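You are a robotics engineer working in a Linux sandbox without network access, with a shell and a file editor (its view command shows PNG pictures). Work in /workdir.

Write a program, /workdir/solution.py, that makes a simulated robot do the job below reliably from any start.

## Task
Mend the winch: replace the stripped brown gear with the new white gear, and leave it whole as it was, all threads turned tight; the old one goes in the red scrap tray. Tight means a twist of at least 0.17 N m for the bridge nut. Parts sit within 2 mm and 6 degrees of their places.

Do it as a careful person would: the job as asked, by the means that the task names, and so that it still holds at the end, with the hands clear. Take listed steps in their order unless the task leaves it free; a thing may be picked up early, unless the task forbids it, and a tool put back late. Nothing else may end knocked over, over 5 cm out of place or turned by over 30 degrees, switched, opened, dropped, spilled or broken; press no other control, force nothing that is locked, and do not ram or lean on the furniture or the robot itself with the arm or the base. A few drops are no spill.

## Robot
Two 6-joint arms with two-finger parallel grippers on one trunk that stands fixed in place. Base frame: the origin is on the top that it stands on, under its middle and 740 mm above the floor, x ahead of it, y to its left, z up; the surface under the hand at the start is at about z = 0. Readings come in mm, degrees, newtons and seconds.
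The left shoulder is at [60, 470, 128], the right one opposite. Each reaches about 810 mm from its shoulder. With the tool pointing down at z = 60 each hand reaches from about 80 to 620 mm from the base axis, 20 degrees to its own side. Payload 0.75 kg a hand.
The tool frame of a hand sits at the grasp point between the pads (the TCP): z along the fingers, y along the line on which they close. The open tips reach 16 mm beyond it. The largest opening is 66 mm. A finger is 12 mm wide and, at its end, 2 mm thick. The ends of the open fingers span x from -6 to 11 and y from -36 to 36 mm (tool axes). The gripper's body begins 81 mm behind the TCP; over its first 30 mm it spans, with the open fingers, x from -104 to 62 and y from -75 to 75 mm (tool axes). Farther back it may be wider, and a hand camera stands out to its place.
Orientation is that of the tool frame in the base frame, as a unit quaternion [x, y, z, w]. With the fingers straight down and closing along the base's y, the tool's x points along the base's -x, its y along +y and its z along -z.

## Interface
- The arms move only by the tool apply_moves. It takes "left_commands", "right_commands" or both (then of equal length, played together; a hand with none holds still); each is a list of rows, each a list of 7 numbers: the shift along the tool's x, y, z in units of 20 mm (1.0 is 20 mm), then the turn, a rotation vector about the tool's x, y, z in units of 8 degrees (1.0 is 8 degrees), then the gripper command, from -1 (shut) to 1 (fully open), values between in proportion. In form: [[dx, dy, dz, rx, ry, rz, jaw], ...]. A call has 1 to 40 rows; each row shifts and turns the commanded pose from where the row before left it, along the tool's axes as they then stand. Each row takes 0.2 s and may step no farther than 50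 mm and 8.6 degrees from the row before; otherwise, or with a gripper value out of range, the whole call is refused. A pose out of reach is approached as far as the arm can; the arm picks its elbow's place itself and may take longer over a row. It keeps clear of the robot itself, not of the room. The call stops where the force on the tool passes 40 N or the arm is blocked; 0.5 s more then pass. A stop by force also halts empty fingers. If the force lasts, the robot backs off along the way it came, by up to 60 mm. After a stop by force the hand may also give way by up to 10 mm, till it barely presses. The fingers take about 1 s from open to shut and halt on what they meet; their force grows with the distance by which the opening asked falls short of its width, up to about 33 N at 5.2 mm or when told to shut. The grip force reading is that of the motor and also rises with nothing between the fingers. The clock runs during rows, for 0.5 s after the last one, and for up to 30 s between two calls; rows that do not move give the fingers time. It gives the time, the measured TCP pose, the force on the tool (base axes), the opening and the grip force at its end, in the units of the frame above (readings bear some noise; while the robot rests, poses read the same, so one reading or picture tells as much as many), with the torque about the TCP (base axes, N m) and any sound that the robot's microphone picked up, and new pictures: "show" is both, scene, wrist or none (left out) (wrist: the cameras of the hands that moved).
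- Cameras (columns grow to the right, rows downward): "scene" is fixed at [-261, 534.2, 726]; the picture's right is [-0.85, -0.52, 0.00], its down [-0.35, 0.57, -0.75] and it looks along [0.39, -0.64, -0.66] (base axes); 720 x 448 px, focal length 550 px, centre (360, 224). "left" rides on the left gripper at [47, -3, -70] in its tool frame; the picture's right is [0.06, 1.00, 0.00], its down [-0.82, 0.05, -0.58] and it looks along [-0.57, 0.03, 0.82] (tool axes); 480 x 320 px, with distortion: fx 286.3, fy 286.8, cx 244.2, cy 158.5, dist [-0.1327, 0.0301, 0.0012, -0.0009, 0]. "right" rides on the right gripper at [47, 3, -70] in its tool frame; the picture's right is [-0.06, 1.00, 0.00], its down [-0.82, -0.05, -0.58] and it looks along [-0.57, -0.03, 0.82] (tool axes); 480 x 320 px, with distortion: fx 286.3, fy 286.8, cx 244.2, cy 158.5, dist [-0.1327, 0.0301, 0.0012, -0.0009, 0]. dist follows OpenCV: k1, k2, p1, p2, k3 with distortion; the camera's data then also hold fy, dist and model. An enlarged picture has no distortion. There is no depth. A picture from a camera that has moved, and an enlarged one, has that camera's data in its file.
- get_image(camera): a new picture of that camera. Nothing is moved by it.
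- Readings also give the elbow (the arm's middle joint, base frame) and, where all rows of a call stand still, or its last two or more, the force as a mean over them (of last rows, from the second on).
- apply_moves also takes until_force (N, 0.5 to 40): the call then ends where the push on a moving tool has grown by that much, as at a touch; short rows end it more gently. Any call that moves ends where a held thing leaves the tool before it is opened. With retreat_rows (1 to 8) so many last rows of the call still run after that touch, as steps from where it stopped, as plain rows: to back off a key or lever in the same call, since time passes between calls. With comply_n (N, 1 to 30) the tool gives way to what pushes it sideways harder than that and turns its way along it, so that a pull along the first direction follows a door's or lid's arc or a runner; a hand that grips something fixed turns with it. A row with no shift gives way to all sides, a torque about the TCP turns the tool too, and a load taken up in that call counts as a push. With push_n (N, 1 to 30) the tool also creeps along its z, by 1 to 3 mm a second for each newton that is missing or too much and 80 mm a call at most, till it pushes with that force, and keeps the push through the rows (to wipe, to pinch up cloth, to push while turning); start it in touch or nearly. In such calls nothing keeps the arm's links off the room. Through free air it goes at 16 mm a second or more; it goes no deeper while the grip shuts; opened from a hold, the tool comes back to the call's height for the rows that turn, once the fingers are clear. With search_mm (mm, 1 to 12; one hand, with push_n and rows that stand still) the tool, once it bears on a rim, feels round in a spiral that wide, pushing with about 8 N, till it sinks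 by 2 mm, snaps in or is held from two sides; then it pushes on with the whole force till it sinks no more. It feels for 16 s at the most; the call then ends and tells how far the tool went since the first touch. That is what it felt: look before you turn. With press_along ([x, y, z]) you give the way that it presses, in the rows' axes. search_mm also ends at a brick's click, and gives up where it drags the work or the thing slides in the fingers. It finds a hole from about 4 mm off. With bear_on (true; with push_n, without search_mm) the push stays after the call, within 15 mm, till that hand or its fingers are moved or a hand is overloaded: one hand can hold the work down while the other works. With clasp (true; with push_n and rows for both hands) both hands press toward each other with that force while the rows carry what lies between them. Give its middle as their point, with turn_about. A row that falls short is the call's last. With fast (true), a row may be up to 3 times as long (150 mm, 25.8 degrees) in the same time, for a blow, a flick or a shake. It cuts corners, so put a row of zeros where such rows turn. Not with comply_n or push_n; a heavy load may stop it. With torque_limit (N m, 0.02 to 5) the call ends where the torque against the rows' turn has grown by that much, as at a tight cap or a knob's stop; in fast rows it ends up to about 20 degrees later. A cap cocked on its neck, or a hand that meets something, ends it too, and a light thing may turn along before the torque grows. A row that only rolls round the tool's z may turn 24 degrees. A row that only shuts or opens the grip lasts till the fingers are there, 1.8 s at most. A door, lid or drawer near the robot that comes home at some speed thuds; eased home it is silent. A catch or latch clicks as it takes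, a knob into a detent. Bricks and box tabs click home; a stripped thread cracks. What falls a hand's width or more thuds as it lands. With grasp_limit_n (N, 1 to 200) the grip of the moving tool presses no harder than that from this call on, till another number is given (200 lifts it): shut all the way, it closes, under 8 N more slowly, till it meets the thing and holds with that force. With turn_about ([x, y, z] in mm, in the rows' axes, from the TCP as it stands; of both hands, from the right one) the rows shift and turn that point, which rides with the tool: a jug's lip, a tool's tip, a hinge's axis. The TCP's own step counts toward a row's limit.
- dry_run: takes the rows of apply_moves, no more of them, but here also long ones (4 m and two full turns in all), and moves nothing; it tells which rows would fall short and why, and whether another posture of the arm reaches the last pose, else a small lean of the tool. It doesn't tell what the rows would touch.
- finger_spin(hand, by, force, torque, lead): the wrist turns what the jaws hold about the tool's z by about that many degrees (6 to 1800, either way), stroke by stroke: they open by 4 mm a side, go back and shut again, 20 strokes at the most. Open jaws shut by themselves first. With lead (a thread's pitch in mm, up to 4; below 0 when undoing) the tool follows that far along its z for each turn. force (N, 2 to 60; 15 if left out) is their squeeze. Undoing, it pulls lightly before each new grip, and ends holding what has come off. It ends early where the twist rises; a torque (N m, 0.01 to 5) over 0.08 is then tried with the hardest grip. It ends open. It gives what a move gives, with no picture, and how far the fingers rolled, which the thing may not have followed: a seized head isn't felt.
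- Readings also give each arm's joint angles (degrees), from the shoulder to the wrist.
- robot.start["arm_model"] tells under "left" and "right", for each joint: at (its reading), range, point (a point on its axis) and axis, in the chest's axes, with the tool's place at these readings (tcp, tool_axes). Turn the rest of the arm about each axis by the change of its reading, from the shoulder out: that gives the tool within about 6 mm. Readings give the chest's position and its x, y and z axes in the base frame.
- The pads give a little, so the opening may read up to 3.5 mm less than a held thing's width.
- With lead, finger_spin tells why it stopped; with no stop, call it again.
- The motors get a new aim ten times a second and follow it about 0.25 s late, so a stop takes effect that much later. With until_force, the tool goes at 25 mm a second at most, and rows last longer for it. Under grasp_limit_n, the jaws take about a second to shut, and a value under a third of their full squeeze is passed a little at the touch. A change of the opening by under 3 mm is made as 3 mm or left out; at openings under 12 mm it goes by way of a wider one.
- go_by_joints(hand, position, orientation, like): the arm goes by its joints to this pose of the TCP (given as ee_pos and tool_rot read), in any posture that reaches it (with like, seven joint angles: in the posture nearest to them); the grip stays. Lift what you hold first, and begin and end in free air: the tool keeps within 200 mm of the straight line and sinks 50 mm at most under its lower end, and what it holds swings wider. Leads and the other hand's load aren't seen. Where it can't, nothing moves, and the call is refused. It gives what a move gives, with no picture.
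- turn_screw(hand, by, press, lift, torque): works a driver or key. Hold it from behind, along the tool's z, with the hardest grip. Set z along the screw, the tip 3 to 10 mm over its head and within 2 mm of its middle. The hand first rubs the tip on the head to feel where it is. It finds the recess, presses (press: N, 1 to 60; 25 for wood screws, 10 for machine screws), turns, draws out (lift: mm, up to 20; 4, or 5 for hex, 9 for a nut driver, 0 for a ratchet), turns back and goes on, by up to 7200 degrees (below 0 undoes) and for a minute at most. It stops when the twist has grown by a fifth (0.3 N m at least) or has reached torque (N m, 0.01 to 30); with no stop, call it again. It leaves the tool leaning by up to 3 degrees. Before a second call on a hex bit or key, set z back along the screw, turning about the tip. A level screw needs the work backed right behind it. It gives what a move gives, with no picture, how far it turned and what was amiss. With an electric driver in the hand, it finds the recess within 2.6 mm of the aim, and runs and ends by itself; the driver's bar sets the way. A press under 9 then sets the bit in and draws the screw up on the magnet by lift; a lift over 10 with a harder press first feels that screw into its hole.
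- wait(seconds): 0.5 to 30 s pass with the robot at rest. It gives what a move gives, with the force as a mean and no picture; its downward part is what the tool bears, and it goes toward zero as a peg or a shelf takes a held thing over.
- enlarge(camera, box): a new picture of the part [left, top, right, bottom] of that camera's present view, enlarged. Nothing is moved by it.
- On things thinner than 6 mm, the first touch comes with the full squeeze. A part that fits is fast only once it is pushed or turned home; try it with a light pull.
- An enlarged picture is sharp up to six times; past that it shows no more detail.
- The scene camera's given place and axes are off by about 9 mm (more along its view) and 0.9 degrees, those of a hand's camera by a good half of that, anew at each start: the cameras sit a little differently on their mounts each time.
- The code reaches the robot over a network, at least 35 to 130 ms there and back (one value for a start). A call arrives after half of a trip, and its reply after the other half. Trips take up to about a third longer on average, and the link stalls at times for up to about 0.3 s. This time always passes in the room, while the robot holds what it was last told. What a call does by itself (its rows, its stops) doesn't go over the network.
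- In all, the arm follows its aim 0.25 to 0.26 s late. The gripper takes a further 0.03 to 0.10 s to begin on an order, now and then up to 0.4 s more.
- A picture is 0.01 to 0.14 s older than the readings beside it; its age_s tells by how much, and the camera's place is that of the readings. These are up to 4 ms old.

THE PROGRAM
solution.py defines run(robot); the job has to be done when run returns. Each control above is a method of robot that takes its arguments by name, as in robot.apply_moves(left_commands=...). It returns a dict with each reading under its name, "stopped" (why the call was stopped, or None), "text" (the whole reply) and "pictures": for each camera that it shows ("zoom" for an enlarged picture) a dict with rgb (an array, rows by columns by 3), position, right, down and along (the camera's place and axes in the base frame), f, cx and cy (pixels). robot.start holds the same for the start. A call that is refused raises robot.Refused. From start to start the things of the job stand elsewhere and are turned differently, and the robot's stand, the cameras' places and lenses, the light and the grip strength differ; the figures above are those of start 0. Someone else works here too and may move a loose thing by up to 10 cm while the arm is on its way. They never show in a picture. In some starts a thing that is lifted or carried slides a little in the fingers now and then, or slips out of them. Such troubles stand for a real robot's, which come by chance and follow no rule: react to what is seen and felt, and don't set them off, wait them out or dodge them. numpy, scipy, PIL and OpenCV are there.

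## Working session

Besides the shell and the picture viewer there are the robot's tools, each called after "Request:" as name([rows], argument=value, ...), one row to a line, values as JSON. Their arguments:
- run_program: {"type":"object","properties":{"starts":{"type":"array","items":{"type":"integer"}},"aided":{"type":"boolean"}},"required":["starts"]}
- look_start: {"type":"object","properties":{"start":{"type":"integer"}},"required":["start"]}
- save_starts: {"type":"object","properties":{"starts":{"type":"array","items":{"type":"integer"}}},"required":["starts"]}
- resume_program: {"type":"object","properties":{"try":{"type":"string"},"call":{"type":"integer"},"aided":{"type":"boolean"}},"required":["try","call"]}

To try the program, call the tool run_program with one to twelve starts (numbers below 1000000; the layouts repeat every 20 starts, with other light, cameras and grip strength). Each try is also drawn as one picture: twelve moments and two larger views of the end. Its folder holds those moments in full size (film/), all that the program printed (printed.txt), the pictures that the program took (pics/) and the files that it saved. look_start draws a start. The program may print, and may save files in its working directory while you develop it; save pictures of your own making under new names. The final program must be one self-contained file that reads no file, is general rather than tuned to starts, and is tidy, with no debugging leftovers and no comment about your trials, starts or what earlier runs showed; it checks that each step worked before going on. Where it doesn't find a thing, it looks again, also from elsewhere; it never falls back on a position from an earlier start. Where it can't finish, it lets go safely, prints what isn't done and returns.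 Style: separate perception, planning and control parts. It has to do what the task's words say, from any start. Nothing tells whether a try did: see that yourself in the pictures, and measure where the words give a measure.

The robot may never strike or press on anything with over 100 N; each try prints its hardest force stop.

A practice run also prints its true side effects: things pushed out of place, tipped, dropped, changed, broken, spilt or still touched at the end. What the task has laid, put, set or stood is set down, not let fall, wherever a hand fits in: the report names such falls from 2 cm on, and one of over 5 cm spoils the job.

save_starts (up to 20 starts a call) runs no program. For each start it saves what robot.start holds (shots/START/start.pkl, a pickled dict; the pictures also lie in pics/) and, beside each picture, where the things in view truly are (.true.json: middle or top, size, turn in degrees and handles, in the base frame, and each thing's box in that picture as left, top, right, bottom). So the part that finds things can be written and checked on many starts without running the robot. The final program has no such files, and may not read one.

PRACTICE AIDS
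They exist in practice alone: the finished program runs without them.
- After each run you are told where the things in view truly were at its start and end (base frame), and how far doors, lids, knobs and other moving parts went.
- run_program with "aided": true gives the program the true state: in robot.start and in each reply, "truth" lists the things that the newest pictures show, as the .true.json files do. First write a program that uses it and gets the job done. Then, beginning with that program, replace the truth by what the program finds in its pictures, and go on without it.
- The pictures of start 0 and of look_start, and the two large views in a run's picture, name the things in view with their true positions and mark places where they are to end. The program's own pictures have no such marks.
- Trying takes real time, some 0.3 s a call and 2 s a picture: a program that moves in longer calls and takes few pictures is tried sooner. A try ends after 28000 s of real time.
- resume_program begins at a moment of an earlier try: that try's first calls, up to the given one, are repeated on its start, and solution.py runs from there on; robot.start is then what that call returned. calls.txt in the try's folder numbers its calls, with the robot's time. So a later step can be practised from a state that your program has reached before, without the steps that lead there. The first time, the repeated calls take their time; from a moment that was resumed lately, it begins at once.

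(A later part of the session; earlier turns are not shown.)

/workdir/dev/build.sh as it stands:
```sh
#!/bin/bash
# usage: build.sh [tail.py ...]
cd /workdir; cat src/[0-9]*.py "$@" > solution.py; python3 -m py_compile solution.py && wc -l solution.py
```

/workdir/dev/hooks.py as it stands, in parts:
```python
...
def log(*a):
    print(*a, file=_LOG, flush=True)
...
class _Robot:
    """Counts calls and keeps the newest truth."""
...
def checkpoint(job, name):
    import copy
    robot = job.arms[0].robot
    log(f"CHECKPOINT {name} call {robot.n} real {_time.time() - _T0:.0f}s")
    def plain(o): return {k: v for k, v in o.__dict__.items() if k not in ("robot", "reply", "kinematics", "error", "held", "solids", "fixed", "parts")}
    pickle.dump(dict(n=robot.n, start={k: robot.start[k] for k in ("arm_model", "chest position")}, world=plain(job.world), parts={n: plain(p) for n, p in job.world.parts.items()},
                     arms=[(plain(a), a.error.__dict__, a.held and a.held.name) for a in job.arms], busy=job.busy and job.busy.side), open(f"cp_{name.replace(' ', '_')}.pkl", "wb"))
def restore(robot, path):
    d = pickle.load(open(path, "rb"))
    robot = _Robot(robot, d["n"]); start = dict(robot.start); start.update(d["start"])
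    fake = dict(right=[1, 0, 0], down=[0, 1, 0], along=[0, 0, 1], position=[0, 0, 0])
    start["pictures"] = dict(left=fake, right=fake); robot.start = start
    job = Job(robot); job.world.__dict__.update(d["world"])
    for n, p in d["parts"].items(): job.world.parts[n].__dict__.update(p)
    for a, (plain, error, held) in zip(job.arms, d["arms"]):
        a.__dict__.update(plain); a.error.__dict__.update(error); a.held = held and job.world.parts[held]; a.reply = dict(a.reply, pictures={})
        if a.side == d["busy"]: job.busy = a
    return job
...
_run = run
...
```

Request:
run_program(starts=[100,101,102,103,104,105,106,107,108,109,110,111], aided=true)

```text
start 100: the program crashed; ended at 46 s after 11 calls; force stops 0; side effects: none; picture: runs/025_start100/film.png
truly, at the start (base frame, mm): white gear middle [148.0, -236.0, 20.0], turned 168.0 degrees; green gear middle [135.0, -50.0, 56.0], turned -90.0 degrees; red gear middle [135.0, -90.0, 72.0], turned -90.0 degrees; bearing bridge middle [135.0, -50.0, 76.0], turned -90.0 degrees; winch drum middle [135.0, -90.0, 92.0], turned -90.0 degrees; bridge nut middle [135.0, 36.0, 87.0], turned -90.0 degrees; bridge nut middle [135.0, -136.0, 87.0], turned -90.0 degrees; stripped brown gear middle [135.0, -10.0, 51.0], turned -90.0 degrees; scrap tray top [186.0, 271.0, 4.0], turned -67.0 degrees; leaflet middle [425.0, -14.0, 133.0], turned -87.0 degrees; red scrap tray middle [186.0, 271.0, 14.0], turned -67.0 degrees
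truly, at the end (base frame, mm): white gear middle [148.0, -236.0, 20.0], turned 168.0 degrees; green gear middle [135.0, -50.0, 56.0], turned -90.0 degrees; red gear middle [135.0, -90.0, 72.0], turned -90.0 degrees; bearing bridge middle [135.0, -50.0, 76.0], turned -90.0 degrees; winch drum middle [135.0, -90.0, 92.0], turned -90.0 degrees; bridge nut middle [135.0, 36.0, 87.0], turned -90.0 degrees; bridge nut middle [135.0, -136.0, 87.0], turned -90.0 degrees; stripped brown gear middle [135.0, -10.0, 51.0], turned -90.0 degrees; leaflet middle [425.0, -14.0, 133.0], turned -87.0 degrees
Traceback (most recent call last):
  File "solution.py", line 1724, in run
    _run(_Robot(robot))
    ~~~~^^^^^^^^^^^^^^^
  File "solution.py", line 1608, in run
    job.survey()
    ~~~~~~~~~~^^
  File "solution.py", line 1694, in g
    if after: after(self, r, *a)
              ~~~~~^^^^^^^^^^^^^
  File "solution.py", line 1710, in <lambda>
    _trace(Job, "survey", after=lambda j, r: checkpoint(j, "survey"))
                                             ~~~~~~~~~~^^^^^^^^^^^^^
  File "solution.py", line 1675, in checkpoint
    pickle.dump(dict(n=robot.n, start={k: robot.start[k] for k in ("arm_model", "chest position")}, world=plain(job.world), parts={n: plain(p) for n, p in job.world.parts.items()},
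    ~~~~~~~~~~~^^^^^^^^^^^^^^^^^^^^^^^^^^^^^^^^^^^^^^^^^^^^^^^^^^^^^^^^^^^^^^^^^^^^^^^^^^^^^^^^^^^^^^^^^^^^^^^^^^^^^^^^^^^^^^^^^^^^^^^^^^^^^^^^^^^^^^^^^^^^^^^^^^^^^^^^^^^^^^^^^^^^^
_pickle.PicklingError: Can't pickle <class '<run_path>.Lag'>: import of module '<run_path>' failed

start 101: the program crashed; ended at 45 s after 11 calls; force stops 0; side effects: none; picture: runs/025_start101/film.png
truly, at the start (base frame, mm): white gear middle [150.0, -312.0, 20.0], turned -54.0 degrees; green gear middle [185.0, -100.0, 56.0], turned -90.0 degrees; red gear middle [185.0, -140.0, 72.0], turned -90.0 degrees; bearing bridge middle [185.0, -100.0, 76.0], turned -90.0 degrees; winch drum middle [185.0, -140.0, 92.0], turned -90.0 degrees; bridge nut middle [185.0, -14.0, 87.0], turned -90.0 degrees; bridge nut middle [185.0, -186.0, 87.0], turned -90.0 degrees; stripped brown gear middle [185.0, -60.0, 51.0], turned -90.0 degrees; scrap tray top [360.0, 175.0, 4.0], turned -55.0 degrees; leaflet middle [453.0, -182.0, 133.0], turned -80.0 degrees; red scrap tray middle [360.0, 175.0, 14.0], turned -55.0 degrees
truly, at the end (base frame, mm): white gear middle [150.0, -312.0, 20.0], turned -54.0 degrees; green gear middle [185.0, -100.0, 56.0], turned -90.0 degrees; red gear middle [185.0, -140.0, 72.0], turned -90.0 degrees; bearing bridge middle [185.0, -100.0, 76.0], turned -90.0 degrees; winch drum middle [185.0, -140.0, 92.0], turned -90.0 degrees; bridge nut middle [185.0, -14.0, 87.0], turned -90.0 degrees; bridge nut middle [185.0, -186.0, 87.0], turned -90.0 degrees; stripped brown gear middle [185.0, -60.0, 51.0], turned -90.0 degrees; scrap tray top [360.0, 175.0, 4.0], turned -55.0 degrees; leaflet middle [453.0, -182.0, 133.0], turned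 -80.0 degrees; red scrap tray middle [360.0, 175.0, 14.0], turned -55.0 degrees
Traceback (most recent call last):
  File "solution.py", line 1724, in run
    _run(_Robot(robot))
    ~~~~^^^^^^^^^^^^^^^
  File "solution.py", line 1608, in run
    job.survey()
    ~~~~~~~~~~^^
  File "solution.py", line 1694, in g
    if after: after(self, r, *a)
              ~~~~~^^^^^^^^^^^^^
  File "solution.py", line 1710, in <lambda>
    _trace(Job, "survey", after=lambda j, r: checkpoint(j, "survey"))
                                             ~~~~~~~~~~^^^^^^^^^^^^^
  File "solution.py", line 1675, in checkpoint
    pickle.dump(dict(n=robot.n, start={k: robot.start[k] for k in ("arm_model", "chest position")}, world=plain(job.world), parts={n: plain(p) for n, p in job.world.parts.items()},
    ~~~~~~~~~~~^^^^^^^^^^^^^^^^^^^^^^^^^^^^^^^^^^^^^^^^^^^^^^^^^^^^^^^^^^^^^^^^^^^^^^^^^^^^^^^^^^^^^^^^^^^^^^^^^^^^^^^^^^^^^^^^^^^^^^^^^^^^^^^^^^^^^^^^^^^^^^^^^^^^^^^^^^^^^^^^^^^^^
_pickle.PicklingError: Can't pickle <class '<run_path>.Lag'>: import of module '<run_path>' failed

start 102: the program crashed; ended at 44 s after 11 calls; force stops 0; side effects: none; picture: runs/025_start102/film.png
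truly, at the start (base frame, mm): white gear middle [277.0, -171.0, 20.0], turned 58.0 degrees; green gear middle [185.0, 0.0, 56.0], turned -90.0 degrees; red gear middle [185.0, -40.0, 72.0], turned -90.0 degrees; bearing bridge middle [185.0, 0.0, 76.0], turned -90.0 degrees; winch drum middle [185.0, -40.0, 92.0], turned -90.0 degrees; bridge nut middle [185.0, 86.0, 87.0], turned -90.0 degrees; bridge nut middle [185.0, -86.0, 87.0], turned -90.0 degrees; stripped brown gear middle [185.0, 40.0, 51.0], turned -90.0 degrees; scrap tray top [175.0, 242.0, 4.0], turned -110.0 degrees; leaflet middle [482.0, -38.0, 133.0], turned -85.0 degrees; red scrap tray middle [175.0, 242.0, 14.0], turned -110.0 degrees
truly, at the end (base frame, mm): white gear middle [277.0, -171.0, 20.0], turned 58.0 degrees; green gear middle [185.0, 0.0, 56.0], turned -90.0 degrees; red gear middle [185.0, -40.0, 72.0], turned -90.0 degrees; bearing bridge middle [185.0, 0.0, 76.0], turned -90.0 degrees; winch drum middle [185.0, -40.0, 92.0], turned -90.0 degrees; bridge nut middle [185.0, 86.0, 87.0], turned -90.0 degrees; bridge nut middle [185.0, -86.0, 87.0], turned -90.0 degrees; stripped brown gear middle [185.0, 40.0, 51.0], turned -90.0 degrees; scrap tray top [175.0, 242.0, 4.0], turned -110.0 degrees; leaflet middle [482.0, -38.0, 133.0], turned -85.0 degrees; red scrap tray middle [175.0, 242.0, 14.0], turned -110.0 degrees
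Traceback (most recent call last):
  File "solution.py", line 1724, in run
    _run(_Robot(robot))
    ~~~~^^^^^^^^^^^^^^^
  File "solution.py", line 1608, in run
    job.survey()
    ~~~~~~~~~~^^
  File "solution.py", line 1694, in g
    if after: after(self, r, *a)
              ~~~~~^^^^^^^^^^^^^
  File "solution.py", line 1710, in <lambda>
    _trace(Job, "survey", after=lambda j, r: checkpoint(j, "survey"))
                                             ~~~~~~~~~~^^^^^^^^^^^^^
  File "solution.py", line 1675, in checkpoint
    pickle.dump(dict(n=robot.n, start={k: robot.start[k] for k in ("arm_model", "chest position")}, world=plain(job.world), parts={n: plain(p) for n, p in job.world.parts.items()},
    ~~~~~~~~~~~^^^^^^^^^^^^^^^^^^^^^^^^^^^^^^^^^^^^^^^^^^^^^^^^^^^^^^^^^^^^^^^^^^^^^^^^^^^^^^^^^^^^^^^^^^^^^^^^^^^^^^^^^^^^^^^^^^^^^^^^^^^^^^^^^^^^^^^^^^^^^^^^^^^^^^^^^^^^^^^^^^^^^
_pickle.PicklingError: Can't pickle <class '<run_path>.Lag'>: import of module '<run_path>' failed

start 103: the program crashed; ended at 48 s after 11 calls; force stops 0; side effects: none; picture: runs/025_start103/film.png
truly, at the start (base frame, mm): white gear middle [265.0, -263.0, 20.0], turned 177.0 degrees; green gear middle [235.0, -50.0, 56.0], turned -90.0 degrees; red gear middle [235.0, -90.0, 72.0], turned -90.0 degrees; bearing bridge middle [235.0, -50.0, 76.0], turned -90.0 degrees; winch drum middle [235.0, -90.0, 92.0], turned -90.0 degrees; bridge nut middle [235.0, 36.0, 87.0], turned -90.0 degrees; bridge nut middle [235.0, -136.0, 87.0], turned -90.0 degrees; stripped brown gear middle [235.0, -10.0, 51.0], turned -90.0 degrees; scrap tray top [293.0, 222.0, 4.0], turned -90.0 degrees; leaflet middle [461.0, -85.0, 133.0], turned -83.0 degrees; red scrap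 tray middle [293.0, 222.0, 14.0], turned -90.0 degrees
truly, at the end (base frame, mm): white gear middle [265.0, -263.0, 20.0], turned 177.0 degrees; green gear middle [235.0, -50.0, 56.0], turned -90.0 degrees; red gear middle [235.0, -90.0, 72.0], turned -90.0 degrees; bearing bridge middle [235.0, -50.0, 76.0], turned -90.0 degrees; winch drum middle [235.0, -90.0, 92.0], turned -90.0 degrees; bridge nut middle [235.0, 36.0, 87.0], turned -90.0 degrees; bridge nut middle [235.0, -136.0, 87.0], turned -90.0 degrees; stripped brown gear middle [235.0, -10.0, 51.0], turned -90.0 degrees; scrap tray top [293.0, 222.0, 4.0], turned -90.0 degrees; leaflet middle [461.0, -85.0, 133.0], turned -83.0 degrees; red scrap tray middle [293.0, 222.0, 14.0], turned -90.0 degrees
Traceback (most recent call last):
  File "solution.py", line 1724, in run
    _run(_Robot(robot))
    ~~~~^^^^^^^^^^^^^^^
  File "solution.py", line 1608, in run
    job.survey()
    ~~~~~~~~~~^^
  File "solution.py", line 1694, in g
    if after: after(self, r, *a)
              ~~~~~^^^^^^^^^^^^^
  File "solution.py", line 1710, in <lambda>
    _trace(Job, "survey", after=lambda j, r: checkpoint(j, "survey"))
                                             ~~~~~~~~~~^^^^^^^^^^^^^
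  File "solution.py", line 1675, in checkpoint
    pickle.dump(dict(n=robot.n, start={k: robot.start[k] for k in ("arm_model", "chest position")}, world=plain(job.world), parts={n: plain(p) for n, p in job.world.parts.items()},
    ~~~~~~~~~~~^^^^^^^^^^^^^^^^^^^^^^^^^^^^^^^^^^^^^^^^^^^^^^^^^^^^^^^^^^^^^^^^^^^^^^^^^^^^^^^^^^^^^^^^^^^^^^^^^^^^^^^^^^^^^^^^^^^^^^^^^^^^^^^^^^^^^^^^^^^^^^^^^^^^^^^^^^^^^^^^^^^^^
_pickle.PicklingError: Can't pickle <class '<run_path>.Lag'>: import of module '<run_path>' failed

start 104: the program crashed; ended at 47 s after 11 calls; force stops 0; side effects: none; picture: runs/025_start104/film.png
truly, at the start (base frame, mm): white gear middle [348.0, -349.0, 20.0], turned 82.0 degrees; green gear middle [285.0, -100.0, 56.0], turned -90.0 degrees; red gear middle [285.0, -140.0, 72.0], turned -90.0 degrees; bearing bridge middle [285.0, -100.0, 76.0], turned -90.0 degrees; winch drum middle [285.0, -140.0, 92.0], turned -90.0 degrees; bridge nut middle [285.0, -14.0, 87.0], turned -90.0 degrees; bridge nut middle [285.0, -186.0, 87.0], turned -90.0 degrees; stripped brown gear middle [285.0, -60.0, 51.0], turned -90.0 degrees; scrap tray top [299.0, 144.0, 4.0], turned -87.0 degrees; leaflet middle [584.0, -159.0, 133.0], turned -83.0 degrees; red scrap tray middle [299.0, 144.0, 14.0], turned -87.0 degrees
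truly, at the end (base frame, mm): white gear middle [348.0, -349.0, 20.0], turned 82.0 degrees; green gear middle [285.0, -100.0, 56.0], turned -90.0 degrees; red gear middle [285.0, -140.0, 72.0], turned -90.0 degrees; bearing bridge middle [285.0, -100.0, 76.0], turned -90.0 degrees; winch drum middle [285.0, -140.0, 92.0], turned -90.0 degrees; bridge nut middle [285.0, -14.0, 87.0], turned -90.0 degrees; bridge nut middle [285.0, -186.0, 87.0], turned -90.0 degrees; stripped brown gear middle [285.0, -60.0, 51.0], turned -90.0 degrees; scrap tray top [299.0, 144.0, 4.0], turned -87.0 degrees; leaflet middle [584.0, -159.0, 133.0], turned -83.0 degrees; red scrap tray middle [299.0, 144.0, 14.0], turned -87.0 degrees
Traceback (most recent call last):
  File "solution.py", line 1724, in run
    _run(_Robot(robot))
    ~~~~^^^^^^^^^^^^^^^
  File "solution.py", line 1608, in run
    job.survey()
    ~~~~~~~~~~^^
  File "solution.py", line 1694, in g
    if after: after(self, r, *a)
              ~~~~~^^^^^^^^^^^^^
  File "solution.py", line 1710, in <lambda>
    _trace(Job, "survey", after=lambda j, r: checkpoint(j, "survey"))
                                             ~~~~~~~~~~^^^^^^^^^^^^^
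  File "solution.py", line 1675, in checkpoint
    pickle.dump(dict(n=robot.n, start={k: robot.start[k] for k in ("arm_model", "chest position")}, world=plain(job.world), parts={n: plain(p) for n, p in job.world.parts.items()},
    ~~~~~~~~~~~^^^^^^^^^^^^^^^^^^^^^^^^^^^^^^^^^^^^^^^^^^^^^^^^^^^^^^^^^^^^^^^^^^^^^^^^^^^^^^^^^^^^^^^^^^^^^^^^^^^^^^^^^^^^^^^^^^^^^^^^^^^^^^^^^^^^^^^^^^^^^^^^^^^^^^^^^^^^^^^^^^^^^
_pickle.PicklingError: Can't pickle <class '<run_path>.Lag'>: import of module '<run_path>' failed

start 105: the program crashed; ended at 48 s after 11 calls; force stops 0; side effects: none; picture: runs/025_start105/film.png
truly, at the start (base frame, mm): white gear middle [441.0, -161.0, 20.0], turned -76.0 degrees; green gear middle [335.0, -50.0, 56.0], turned -90.0 degrees; red gear middle [335.0, -90.0, 72.0], turned -90.0 degrees; bearing bridge middle [335.0, -50.0, 76.0], turned -90.0 degrees; winch drum middle [335.0, -90.0, 92.0], turned -90.0 degrees; bridge nut middle [335.0, 36.0, 87.0], turned -90.0 degrees; bridge nut middle [335.0, -136.0, 87.0], turned -90.0 degrees; stripped brown gear middle [335.0, -10.0, 51.0], turned -90.0 degrees; scrap tray top [396.0, 258.0, 4.0], turned -88.0 degrees; red scrap tray middle [396.0, 258.0, 14.0], turned -88.0 degrees; leaflet middle [625.0, -43.0, 133.0], turned -94.0 degrees
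truly, at the end (base frame, mm): white gear middle [441.0, -161.0, 20.0], turned -76.0 degrees; green gear middle [335.0, -50.0, 56.0], turned -90.0 degrees; red gear middle [335.0, -90.0, 72.0], turned -90.0 degrees; bearing bridge middle [335.0, -50.0, 76.0], turned -90.0 degrees; winch drum middle [335.0, -90.0, 92.0], turned -90.0 degrees; bridge nut middle [335.0, 36.0, 87.0], turned -90.0 degrees; bridge nut middle [335.0, -136.0, 87.0], turned -90.0 degrees; stripped brown gear middle [335.0, -10.0, 51.0], turned -90.0 degrees; scrap tray top [396.0, 258.0, 4.0], turned -88.0 degrees; leaflet middle [625.0, -43.0, 133.0], turned -94.0 degrees; red scrap tray middle [396.0, 258.0, 14.0], turned -88.0 degrees
Traceback (most recent call last):
  File "solution.py", line 1724, in run
    _run(_Robot(robot))
    ~~~~^^^^^^^^^^^^^^^
  File "solution.py", line 1608, in run
    job.survey()
    ~~~~~~~~~~^^
  File "solution.py", line 1694, in g
    if after: after(self, r, *a)
              ~~~~~^^^^^^^^^^^^^
  File "solution.py", line 1710, in <lambda>
    _trace(Job, "survey", after=lambda j, r: checkpoint(j, "survey"))
                                             ~~~~~~~~~~^^^^^^^^^^^^^
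  File "solution.py", line 1675, in checkpoint
    pickle.dump(dict(n=robot.n, start={k: robot.start[k] for k in ("arm_model", "chest position")}, world=plain(job.world), parts={n: plain(p) for n, p in job.world.parts.items()},
    ~~~~~~~~~~~^^^^^^^^^^^^^^^^^^^^^^^^^^^^^^^^^^^^^^^^^^^^^^^^^^^^^^^^^^^^^^^^^^^^^^^^^^^^^^^^^^^^^^^^^^^^^^^^^^^^^^^^^^^^^^^^^^^^^^^^^^^^^^^^^^^^^^^^^^^^^^^^^^^^^^^^^^^^^^^^^^^^^
_pickle.PicklingError: Can't pickle <class '<run_path>.Lag'>: import of module '<run_path>' failed

start 106: the program crashed; ended at 45 s after 11 calls; force stops 0; side effects: none; picture: runs/025_start106/film.png
truly, at the start (base frame, mm): white gear middle [1.0, -214.0, 20.0], turned 123.0 degrees; green gear middle [135.0, -100.0, 56.0], turned -90.0 degrees; red gear middle [135.0, -140.0, 72.0], turned -90.0 degrees; bearing bridge middle [135.0, -100.0, 76.0], turned -90.0 degrees; winch drum middle [135.0, -140.0, 92.0], turned -90.0 degrees; bridge nut middle [135.0, -14.0, 87.0], turned -90.0 degrees; bridge nut middle [135.0, -186.0, 87.0], turned -90.0 degrees; stripped brown gear middle [135.0, -60.0, 51.0], turned -90.0 degrees; scrap tray top [157.0, 195.0, 4.0], turned -122.0 degrees; leaflet middle [401.0, -49.0, 133.0], turned -91.0 degrees; red scrap tray middle [157.0, 195.0, 14.0], turned -122.0 degrees
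truly, at the end (base frame, mm): white gear middle [1.0, -214.0, 20.0], turned 123.0 degrees; green gear middle [135.0, -100.0, 56.0], turned -90.0 degrees; red gear middle [135.0, -140.0, 72.0], turned -90.0 degrees; bearing bridge middle [135.0, -100.0, 76.0], turned -90.0 degrees; winch drum middle [135.0, -140.0, 92.0], turned -90.0 degrees; bridge nut middle [135.0, -14.0, 87.0], turned -90.0 degrees; bridge nut middle [135.0, -186.0, 87.0], turned -90.0 degrees; stripped brown gear middle [135.0, -60.0, 51.0], turned -90.0 degrees; scrap tray top [157.0, 195.0, 4.0], turned -122.0 degrees; red scrap tray middle [157.0, 195.0, 14.0], turned -122.0 degrees; leaflet middle [401.0, -49.0, 133.0], turned -91.0 degrees
Traceback (most recent call last):
  File "solution.py", line 1724, in run
    _run(_Robot(robot))
    ~~~~^^^^^^^^^^^^^^^
  File "solution.py", line 1608, in run
    job.survey()
    ~~~~~~~~~~^^
  File "solution.py", line 1694, in g
    if after: after(self, r, *a)
              ~~~~~^^^^^^^^^^^^^
  File "solution.py", line 1710, in <lambda>
    _trace(Job, "survey", after=lambda j, r: checkpoint(j, "survey"))
                                             ~~~~~~~~~~^^^^^^^^^^^^^
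  File "solution.py", line 1675, in checkpoint
    pickle.dump(dict(n=robot.n, start={k: robot.start[k] for k in ("arm_model", "chest position")}, world=plain(job.world), parts={n: plain(p) for n, p in job.world.parts.items()},
    ~~~~~~~~~~~^^^^^^^^^^^^^^^^^^^^^^^^^^^^^^^^^^^^^^^^^^^^^^^^^^^^^^^^^^^^^^^^^^^^^^^^^^^^^^^^^^^^^^^^^^^^^^^^^^^^^^^^^^^^^^^^^^^^^^^^^^^^^^^^^^^^^^^^^^^^^^^^^^^^^^^^^^^^^^^^^^^^^
_pickle.PicklingError: Can't pickle <class '<run_path>.Lag'>: import of module '<run_path>' failed

start 107: the program crashed; ended at 46 s after 11 calls; force stops 0; side effects: none; picture: runs/025_start107/film.png
truly, at the start (base frame, mm): white gear middle [395.0, -193.0, 20.0], turned -81.0 degrees; green gear middle [285.0, -50.0, 56.0], turned -90.0 degrees; red gear middle [285.0, -90.0, 72.0], turned -90.0 degrees; bearing bridge middle [285.0, -50.0, 76.0], turned -90.0 degrees; winch drum middle [285.0, -90.0, 92.0], turned -90.0 degrees; bridge nut middle [285.0, 36.0, 87.0], turned -90.0 degrees; bridge nut middle [285.0, -136.0, 87.0], turned -90.0 degrees; stripped brown gear middle [285.0, -10.0, 51.0], turned -90.0 degrees; scrap tray top [365.0, 261.0, 4.0], turned -90.0 degrees; leaflet middle [579.0, 38.0, 133.0], turned -95.0 degrees; red scrap tray middle [365.0, 261.0, 14.0], turned -90.0 degrees
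truly, at the end (base frame, mm): white gear middle [395.0, -193.0, 20.0], turned -81.0 degrees; green gear middle [285.0, -50.0, 56.0], turned -90.0 degrees; red gear middle [285.0, -90.0, 72.0], turned -90.0 degrees; bearing bridge middle [285.0, -50.0, 76.0], turned -90.0 degrees; winch drum middle [285.0, -90.0, 92.0], turned -90.0 degrees; bridge nut middle [285.0, 36.0, 87.0], turned -90.0 degrees; bridge nut middle [285.0, -136.0, 87.0], turned -90.0 degrees; stripped brown gear middle [285.0, -10.0, 51.0], turned -90.0 degrees; scrap tray top [365.0, 261.0, 4.0], turned -90.0 degrees; leaflet middle [579.0, 38.0, 133.0], turned -95.0 degrees; red scrap tray middle [365.0, 261.0, 14.0], turned -90.0 degrees
Traceback (most recent call last):
  File "solution.py", line 1724, in run
    _run(_Robot(robot))
    ~~~~^^^^^^^^^^^^^^^
  File "solution.py", line 1608, in run
    job.survey()
    ~~~~~~~~~~^^
  File "solution.py", line 1694, in g
    if after: after(self, r, *a)
              ~~~~~^^^^^^^^^^^^^
  File "solution.py", line 1710, in <lambda>
    _trace(Job, "survey", after=lambda j, r: checkpoint(j, "survey"))
                                             ~~~~~~~~~~^^^^^^^^^^^^^
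  File "solution.py", line 1675, in checkpoint
    pickle.dump(dict(n=robot.n, start={k: robot.start[k] for k in ("arm_model", "chest position")}, world=plain(job.world), parts={n: plain(p) for n, p in job.world.parts.items()},
    ~~~~~~~~~~~^^^^^^^^^^^^^^^^^^^^^^^^^^^^^^^^^^^^^^^^^^^^^^^^^^^^^^^^^^^^^^^^^^^^^^^^^^^^^^^^^^^^^^^^^^^^^^^^^^^^^^^^^^^^^^^^^^^^^^^^^^^^^^^^^^^^^^^^^^^^^^^^^^^^^^^^^^^^^^^^^^^^^
_pickle.PicklingError: Can't pickle <class '<run_path>.Lag'>: import of module '<run_path>' failed

start 108: the program crashed; ended at 46 s after 11 calls; force stops 0; side effects: none; picture: runs/025_start108/film.png
truly, at the start (base frame, mm): white gear middle [351.0, -141.0, 20.0], turned 80.0 degrees; green gear middle [235.0, -100.0, 56.0], turned -90.0 degrees; red gear middle [235.0, -140.0, 72.0], turned -90.0 degrees; bearing bridge middle [235.0, -100.0, 76.0], turned -90.0 degrees; winch drum middle [235.0, -140.0, 92.0], turned -90.0 degrees; bridge nut middle [235.0, -14.0, 87.0], turned -90.0 degrees; bridge nut middle [235.0, -186.0, 87.0], turned -90.0 degrees; stripped brown gear middle [235.0, -60.0, 51.0], turned -90.0 degrees; scrap tray top [231.0, 119.0, 4.0], turned 27.0 degrees; red scrap tray middle [231.0, 119.0, 14.0], turned 27.0 degrees; leaflet middle [510.0, -191.0, 133.0], turned -88.0 degrees
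truly, at the end (base frame, mm): white gear middle [351.0, -141.0, 20.0], turned 80.0 degrees; green gear middle [235.0, -100.0, 56.0], turned -90.0 degrees; red gear middle [235.0, -140.0, 72.0], turned -90.0 degrees; bearing bridge middle [235.0, -100.0, 76.0], turned -90.0 degrees; winch drum middle [235.0, -140.0, 92.0], turned -90.0 degrees; bridge nut middle [235.0, -14.0, 87.0], turned -90.0 degrees; bridge nut middle [235.0, -186.0, 87.0], turned -90.0 degrees; stripped brown gear middle [235.0, -60.0, 51.0], turned -90.0 degrees; scrap tray top [231.0, 119.0, 4.0], turned 27.0 degrees; leaflet middle [510.0, -191.0, 133.0], turned -88.0 degrees; red scrap tray middle [231.0, 119.0, 14.0], turned 27.0 degrees
Traceback (most recent call last):
  File "solution.py", line 1724, in run
    _run(_Robot(robot))
    ~~~~^^^^^^^^^^^^^^^
  File "solution.py", line 1608, in run
    job.survey()
    ~~~~~~~~~~^^
  File "solution.py", line 1694, in g
    if after: after(self, r, *a)
              ~~~~~^^^^^^^^^^^^^
  File "solution.py", line 1710, in <lambda>
    _trace(Job, "survey", after=lambda j, r: checkpoint(j, "survey"))
                                             ~~~~~~~~~~^^^^^^^^^^^^^
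  File "solution.py", line 1675, in checkpoint
    pickle.dump(dict(n=robot.n, start={k: robot.start[k] for k in ("arm_model", "chest position")}, world=plain(job.world), parts={n: plain(p) for n, p in job.world.parts.items()},
    ~~~~~~~~~~~^^^^^^^^^^^^^^^^^^^^^^^^^^^^^^^^^^^^^^^^^^^^^^^^^^^^^^^^^^^^^^^^^^^^^^^^^^^^^^^^^^^^^^^^^^^^^^^^^^^^^^^^^^^^^^^^^^^^^^^^^^^^^^^^^^^^^^^^^^^^^^^^^^^^^^^^^^^^^^^^^^^^^
_pickle.PicklingError: Can't pickle <class '<run_path>.Lag'>: import of module '<run_path>' failed

start 109: the program crashed; ended at 51 s after 12 calls; force stops 0; side effects: none; picture: runs/025_start109/film.png
truly, at the start (base frame, mm): white gear middle [302.0, 43.0, 20.0], turned 116.0 degrees; green gear middle [185.0, -50.0, 56.0], turned -90.0 degrees; red gear middle [185.0, -90.0, 72.0], turned -90.0 degrees; bearing bridge middle [185.0, -50.0, 76.0], turned -90.0 degrees; winch drum middle [185.0, -90.0, 92.0], turned -90.0 degrees; bridge nut middle [185.0, 36.0, 87.0], turned -90.0 degrees; bridge nut middle [185.0, -136.0, 87.0], turned -90.0 degrees; stripped brown gear middle [185.0, -10.0, 51.0], turned -90.0 degrees; scrap tray top [96.0, 150.0, 4.0], turned 48.0 degrees; leaflet middle [470.0, -25.0, 133.0], turned -92.0 degrees; red scrap tray middle [96.0, 150.0, 14.0], turned 48.0 degrees
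truly, at the end (base frame, mm): white gear middle [302.0, 43.0, 20.0], turned 116.0 degrees; green gear middle [185.0, -50.0, 56.0], turned -90.0 degrees; red gear middle [185.0, -90.0, 72.0], turned -90.0 degrees; bearing bridge middle [185.0, -50.0, 76.0], turned -90.0 degrees; winch drum middle [185.0, -90.0, 92.0], turned -90.0 degrees; bridge nut middle [185.0, 36.0, 87.0], turned -90.0 degrees; bridge nut middle [185.0, -136.0, 87.0], turned -90.0 degrees; stripped brown gear middle [185.0, -10.0, 51.0], turned -90.0 degrees; scrap tray top [96.0, 150.0, 4.0], turned 48.0 degrees; leaflet middle [470.0, -25.0, 133.0], turned -92.0 degrees; red scrap tray middle [96.0, 150.0, 14.0], turned 48.0 degrees
Traceback (most recent call last):
  File "solution.py", line 1724, in run
    _run(_Robot(robot))
    ~~~~^^^^^^^^^^^^^^^
  File "solution.py", line 1608, in run
    job.survey()
    ~~~~~~~~~~^^
  File "solution.py", line 1694, in g
    if after: after(self, r, *a)
              ~~~~~^^^^^^^^^^^^^
  File "solution.py", line 1710, in <lambda>
    _trace(Job, "survey", after=lambda j, r: checkpoint(j, "survey"))
                                             ~~~~~~~~~~^^^^^^^^^^^^^
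  File "solution.py", line 1675, in checkpoint
    pickle.dump(dict(n=robot.n, start={k: robot.start[k] for k in ("arm_model", "chest position")}, world=plain(job.world), parts={n: plain(p) for n, p in job.world.parts.items()},
    ~~~~~~~~~~~^^^^^^^^^^^^^^^^^^^^^^^^^^^^^^^^^^^^^^^^^^^^^^^^^^^^^^^^^^^^^^^^^^^^^^^^^^^^^^^^^^^^^^^^^^^^^^^^^^^^^^^^^^^^^^^^^^^^^^^^^^^^^^^^^^^^^^^^^^^^^^^^^^^^^^^^^^^^^^^^^^^^^
_pickle.PicklingError: Can't pickle <class '<run_path>.Lag'>: import of module '<run_path>' failed

start 110: the program crashed; ended at 47 s after 11 calls; force stops 0; side effects: none; picture: runs/025_start110/film.png
truly, at the start (base frame, mm): white gear middle [141.0, -173.0, 20.0], turned 2.0 degrees; green gear middle [285.0, -100.0, 56.0], turned -90.0 degrees; red gear middle [285.0, -140.0, 72.0], turned -90.0 degrees; bearing bridge middle [285.0, -100.0, 76.0], turned -90.0 degrees; winch drum middle [285.0, -140.0, 92.0], turned -90.0 degrees; bridge nut middle [285.0, -14.0, 87.0], turned -90.0 degrees; bridge nut middle [285.0, -186.0, 87.0], turned -90.0 degrees; stripped brown gear middle [285.0, -60.0, 51.0], turned -90.0 degrees; scrap tray top [357.0, 138.0, 4.0], turned -77.0 degrees; red scrap tray middle [357.0, 138.0, 14.0], turned -77.0 degrees; leaflet middle [594.0, -33.0, 133.0], turned -86.0 degrees
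truly, at the end (base frame, mm): white gear middle [141.0, -173.0, 20.0], turned 2.0 degrees; green gear middle [285.0, -100.0, 56.0], turned -90.0 degrees; red gear middle [285.0, -140.0, 72.0], turned -90.0 degrees; bearing bridge middle [285.0, -100.0, 76.0], turned -90.0 degrees; winch drum middle [285.0, -140.0, 92.0], turned -90.0 degrees; bridge nut middle [285.0, -14.0, 87.0], turned -90.0 degrees; bridge nut middle [285.0, -186.0, 87.0], turned -90.0 degrees; stripped brown gear middle [285.0, -60.0, 51.0], turned -90.0 degrees; scrap tray top [357.0, 138.0, 4.0], turned -77.0 degrees; red scrap tray middle [357.0, 138.0, 14.0], turned -77.0 degrees
Traceback (most recent call last):
  File "solution.py", line 1724, in run
    _run(_Robot(robot))
    ~~~~^^^^^^^^^^^^^^^
  File "solution.py", line 1608, in run
    job.survey()
    ~~~~~~~~~~^^
  File "solution.py", line 1694, in g
    if after: after(self, r, *a)
              ~~~~~^^^^^^^^^^^^^
  File "solution.py", line 1710, in <lambda>
    _trace(Job, "survey", after=lambda j, r: checkpoint(j, "survey"))
                                             ~~~~~~~~~~^^^^^^^^^^^^^
  File "solution.py", line 1675, in checkpoint
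    pickle.dump(dict(n=robot.n, start={k: robot.start[k] for k in ("arm_model", "chest position")}, world=plain(job.world), parts={n: plain(p) for n, p in job.world.parts.items()},
    ~~~~~~~~~~~^^^^^^^^^^^^^^^^^^^^^^^^^^^^^^^^^^^^^^^^^^^^^^^^^^^^^^^^^^^^^^^^^^^^^^^^^^^^^^^^^^^^^^^^^^^^^^^^^^^^^^^^^^^^^^^^^^^^^^^^^^^^^^^^^^^^^^^^^^^^^^^^^^^^^^^^^^^^^^^^^^^^^
_pickle.PicklingError: Can't pickle <class '<run_path>.Lag'>: import of module '<run_path>' failed

start 111: the program crashed; ended at 46 s after 11 calls; force stops 0; side effects: none; picture: runs/025_start111/film.png
truly, at the start (base frame, mm): white gear middle [203.0, -284.0, 20.0], turned -102.0 degrees; green gear middle [235.0, -100.0, 56.0], turned -90.0 degrees; red gear middle [235.0, -140.0, 72.0], turned -90.0 degrees; bearing bridge middle [235.0, -100.0, 76.0], turned -90.0 degrees; winch drum middle [235.0, -140.0, 92.0], turned -90.0 degrees; bridge nut middle [235.0, -14.0, 87.0], turned -90.0 degrees; bridge nut middle [235.0, -186.0, 87.0], turned -90.0 degrees; stripped brown gear middle [235.0, -60.0, 51.0], turned -90.0 degrees; scrap tray top [197.0, 200.0, 4.0], turned -117.0 degrees; red scrap tray middle [197.0, 200.0, 14.0], turned -117.0 degrees; leaflet middle [533.0, -46.0, 133.0], turned -85.0 degrees
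truly, at the end (base frame, mm): white gear middle [203.0, -284.0, 20.0], turned -102.0 degrees; green gear middle [235.0, -100.0, 56.0], turned -90.0 degrees; red gear middle [235.0, -140.0, 72.0], turned -90.0 degrees; bearing bridge middle [235.0, -100.0, 76.0], turned -90.0 degrees; winch drum middle [235.0, -140.0, 92.0], turned -90.0 degrees; bridge nut middle [235.0, -14.0, 87.0], turned -90.0 degrees; bridge nut middle [235.0, -186.0, 87.0], turned -90.0 degrees; stripped brown gear middle [235.0, -60.0, 51.0], turned -90.0 degrees; scrap tray top [197.0, 200.0, 4.0], turned -117.0 degrees; red scrap tray middle [197.0, 200.0, 14.0], turned -117.0 degrees; leaflet middle [533.0, -46.0, 133.0], turned -85.0 degrees
Traceback (most recent call last):
  File "solution.py", line 1724, in run
    _run(_Robot(robot))
    ~~~~^^^^^^^^^^^^^^^
  File "solution.py", line 1608, in run
    job.survey()
    ~~~~~~~~~~^^
  File "solution.py", line 1694, in g
    if after: after(self, r, *a)
              ~~~~~^^^^^^^^^^^^^
  File "solution.py", line 1710, in <lambda>
    _trace(Job, "survey", after=lambda j, r: checkpoint(j, "survey"))
                                             ~~~~~~~~~~^^^^^^^^^^^^^
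  File "solution.py", line 1675, in checkpoint
    pickle.dump(dict(n=robot.n, start={k: robot.start[k] for k in ("arm_model", "chest position")}, world=plain(job.world), parts={n: plain(p) for n, p in job.world.parts.items()},
    ~~~~~~~~~~~^^^^^^^^^^^^^^^^^^^^^^^^^^^^^^^^^^^^^^^^^^^^^^^^^^^^^^^^^^^^^^^^^^^^^^^^^^^^^^^^^^^^^^^^^^^^^^^^^^^^^^^^^^^^^^^^^^^^^^^^^^^^^^^^^^^^^^^^^^^^^^^^^^^^^^^^^^^^^^^^^^^^^
_pickle.PicklingError: Can't pickle <class '<run_path>.Lag'>: import of module '<run_path>' failed
```

```bash
cd /workdir; python3 - <<'E'
h=open('/workdir/dev/hooks.py').read()
h=h.replace('"kinematics", "error", "held"','"kinematics", "error", "lag", "held"')
h=h.replace("arms=[(plain(a), a.error.__dict__, a.held and a.held.name)","arms=[(plain(a), (a.error.__dict__, a.lag.__dict__), a.held and a.held.name)")
h=h.replace("a.error.__dict__.update(error);","a.error.__dict__.update(error[0]); a.lag.__dict__.update(error[1]);")
h=h.replace('''    _run(_Robot(robot))
''','''    try: _run(_Robot(robot))
    except Exception as e:
        import traceback; log(traceback.format_exc()); print("CRASH", repr(e)[:100])
''')
open('/workdir/dev/hooks.py','w').write(h)
E
dev/build.sh dev/hooks.py; rm -rf runs/025*; cat > dev/st.py <<'E'
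"""summary of a batch of runs"""
import sys,glob,re,numpy as np
for r in sorted(glob.glob(f'/workdir/runs/{sys.argv[1]}*')):
    L=open(r+'/log.txt').read().split('\n');step='';ev=[];T={};t=0;held=None
    for l in L:
        m=re.match(r'== (take_off|scrap|put_on|screw_on) (.*)',l)
        if m:step=m.group(1)[:4]+' '+m.group(2).strip()
        m=re.match(r'  \[(\d+)\]',l)
        if m:t=int(m.group(1))
        if l.startswith('SETBACK'):ev.append(f'[{t}] {step}: {l[8:]}')
        if l.startswith('Traceback'):ev.append('CRASH')
        m=re.match(r'\s+TRUTH (.*) \[(.*)\] (\S+) (\S+)',l)
        if m:T[m.group(1)]=np.array(eval(m.group(2))+(float(m.group(4)) if m.group(4)!='None' else 0,))
    print(r.split('/')[-1],t,open(r+'/printed.txt').read().strip().split('\n')[-1][:60]);
    for e in ev[:int(sys.argv[2]) if len(sys.argv)>2 else 6]:print('    ',e)
E
```

```text
1741 solution.py
```

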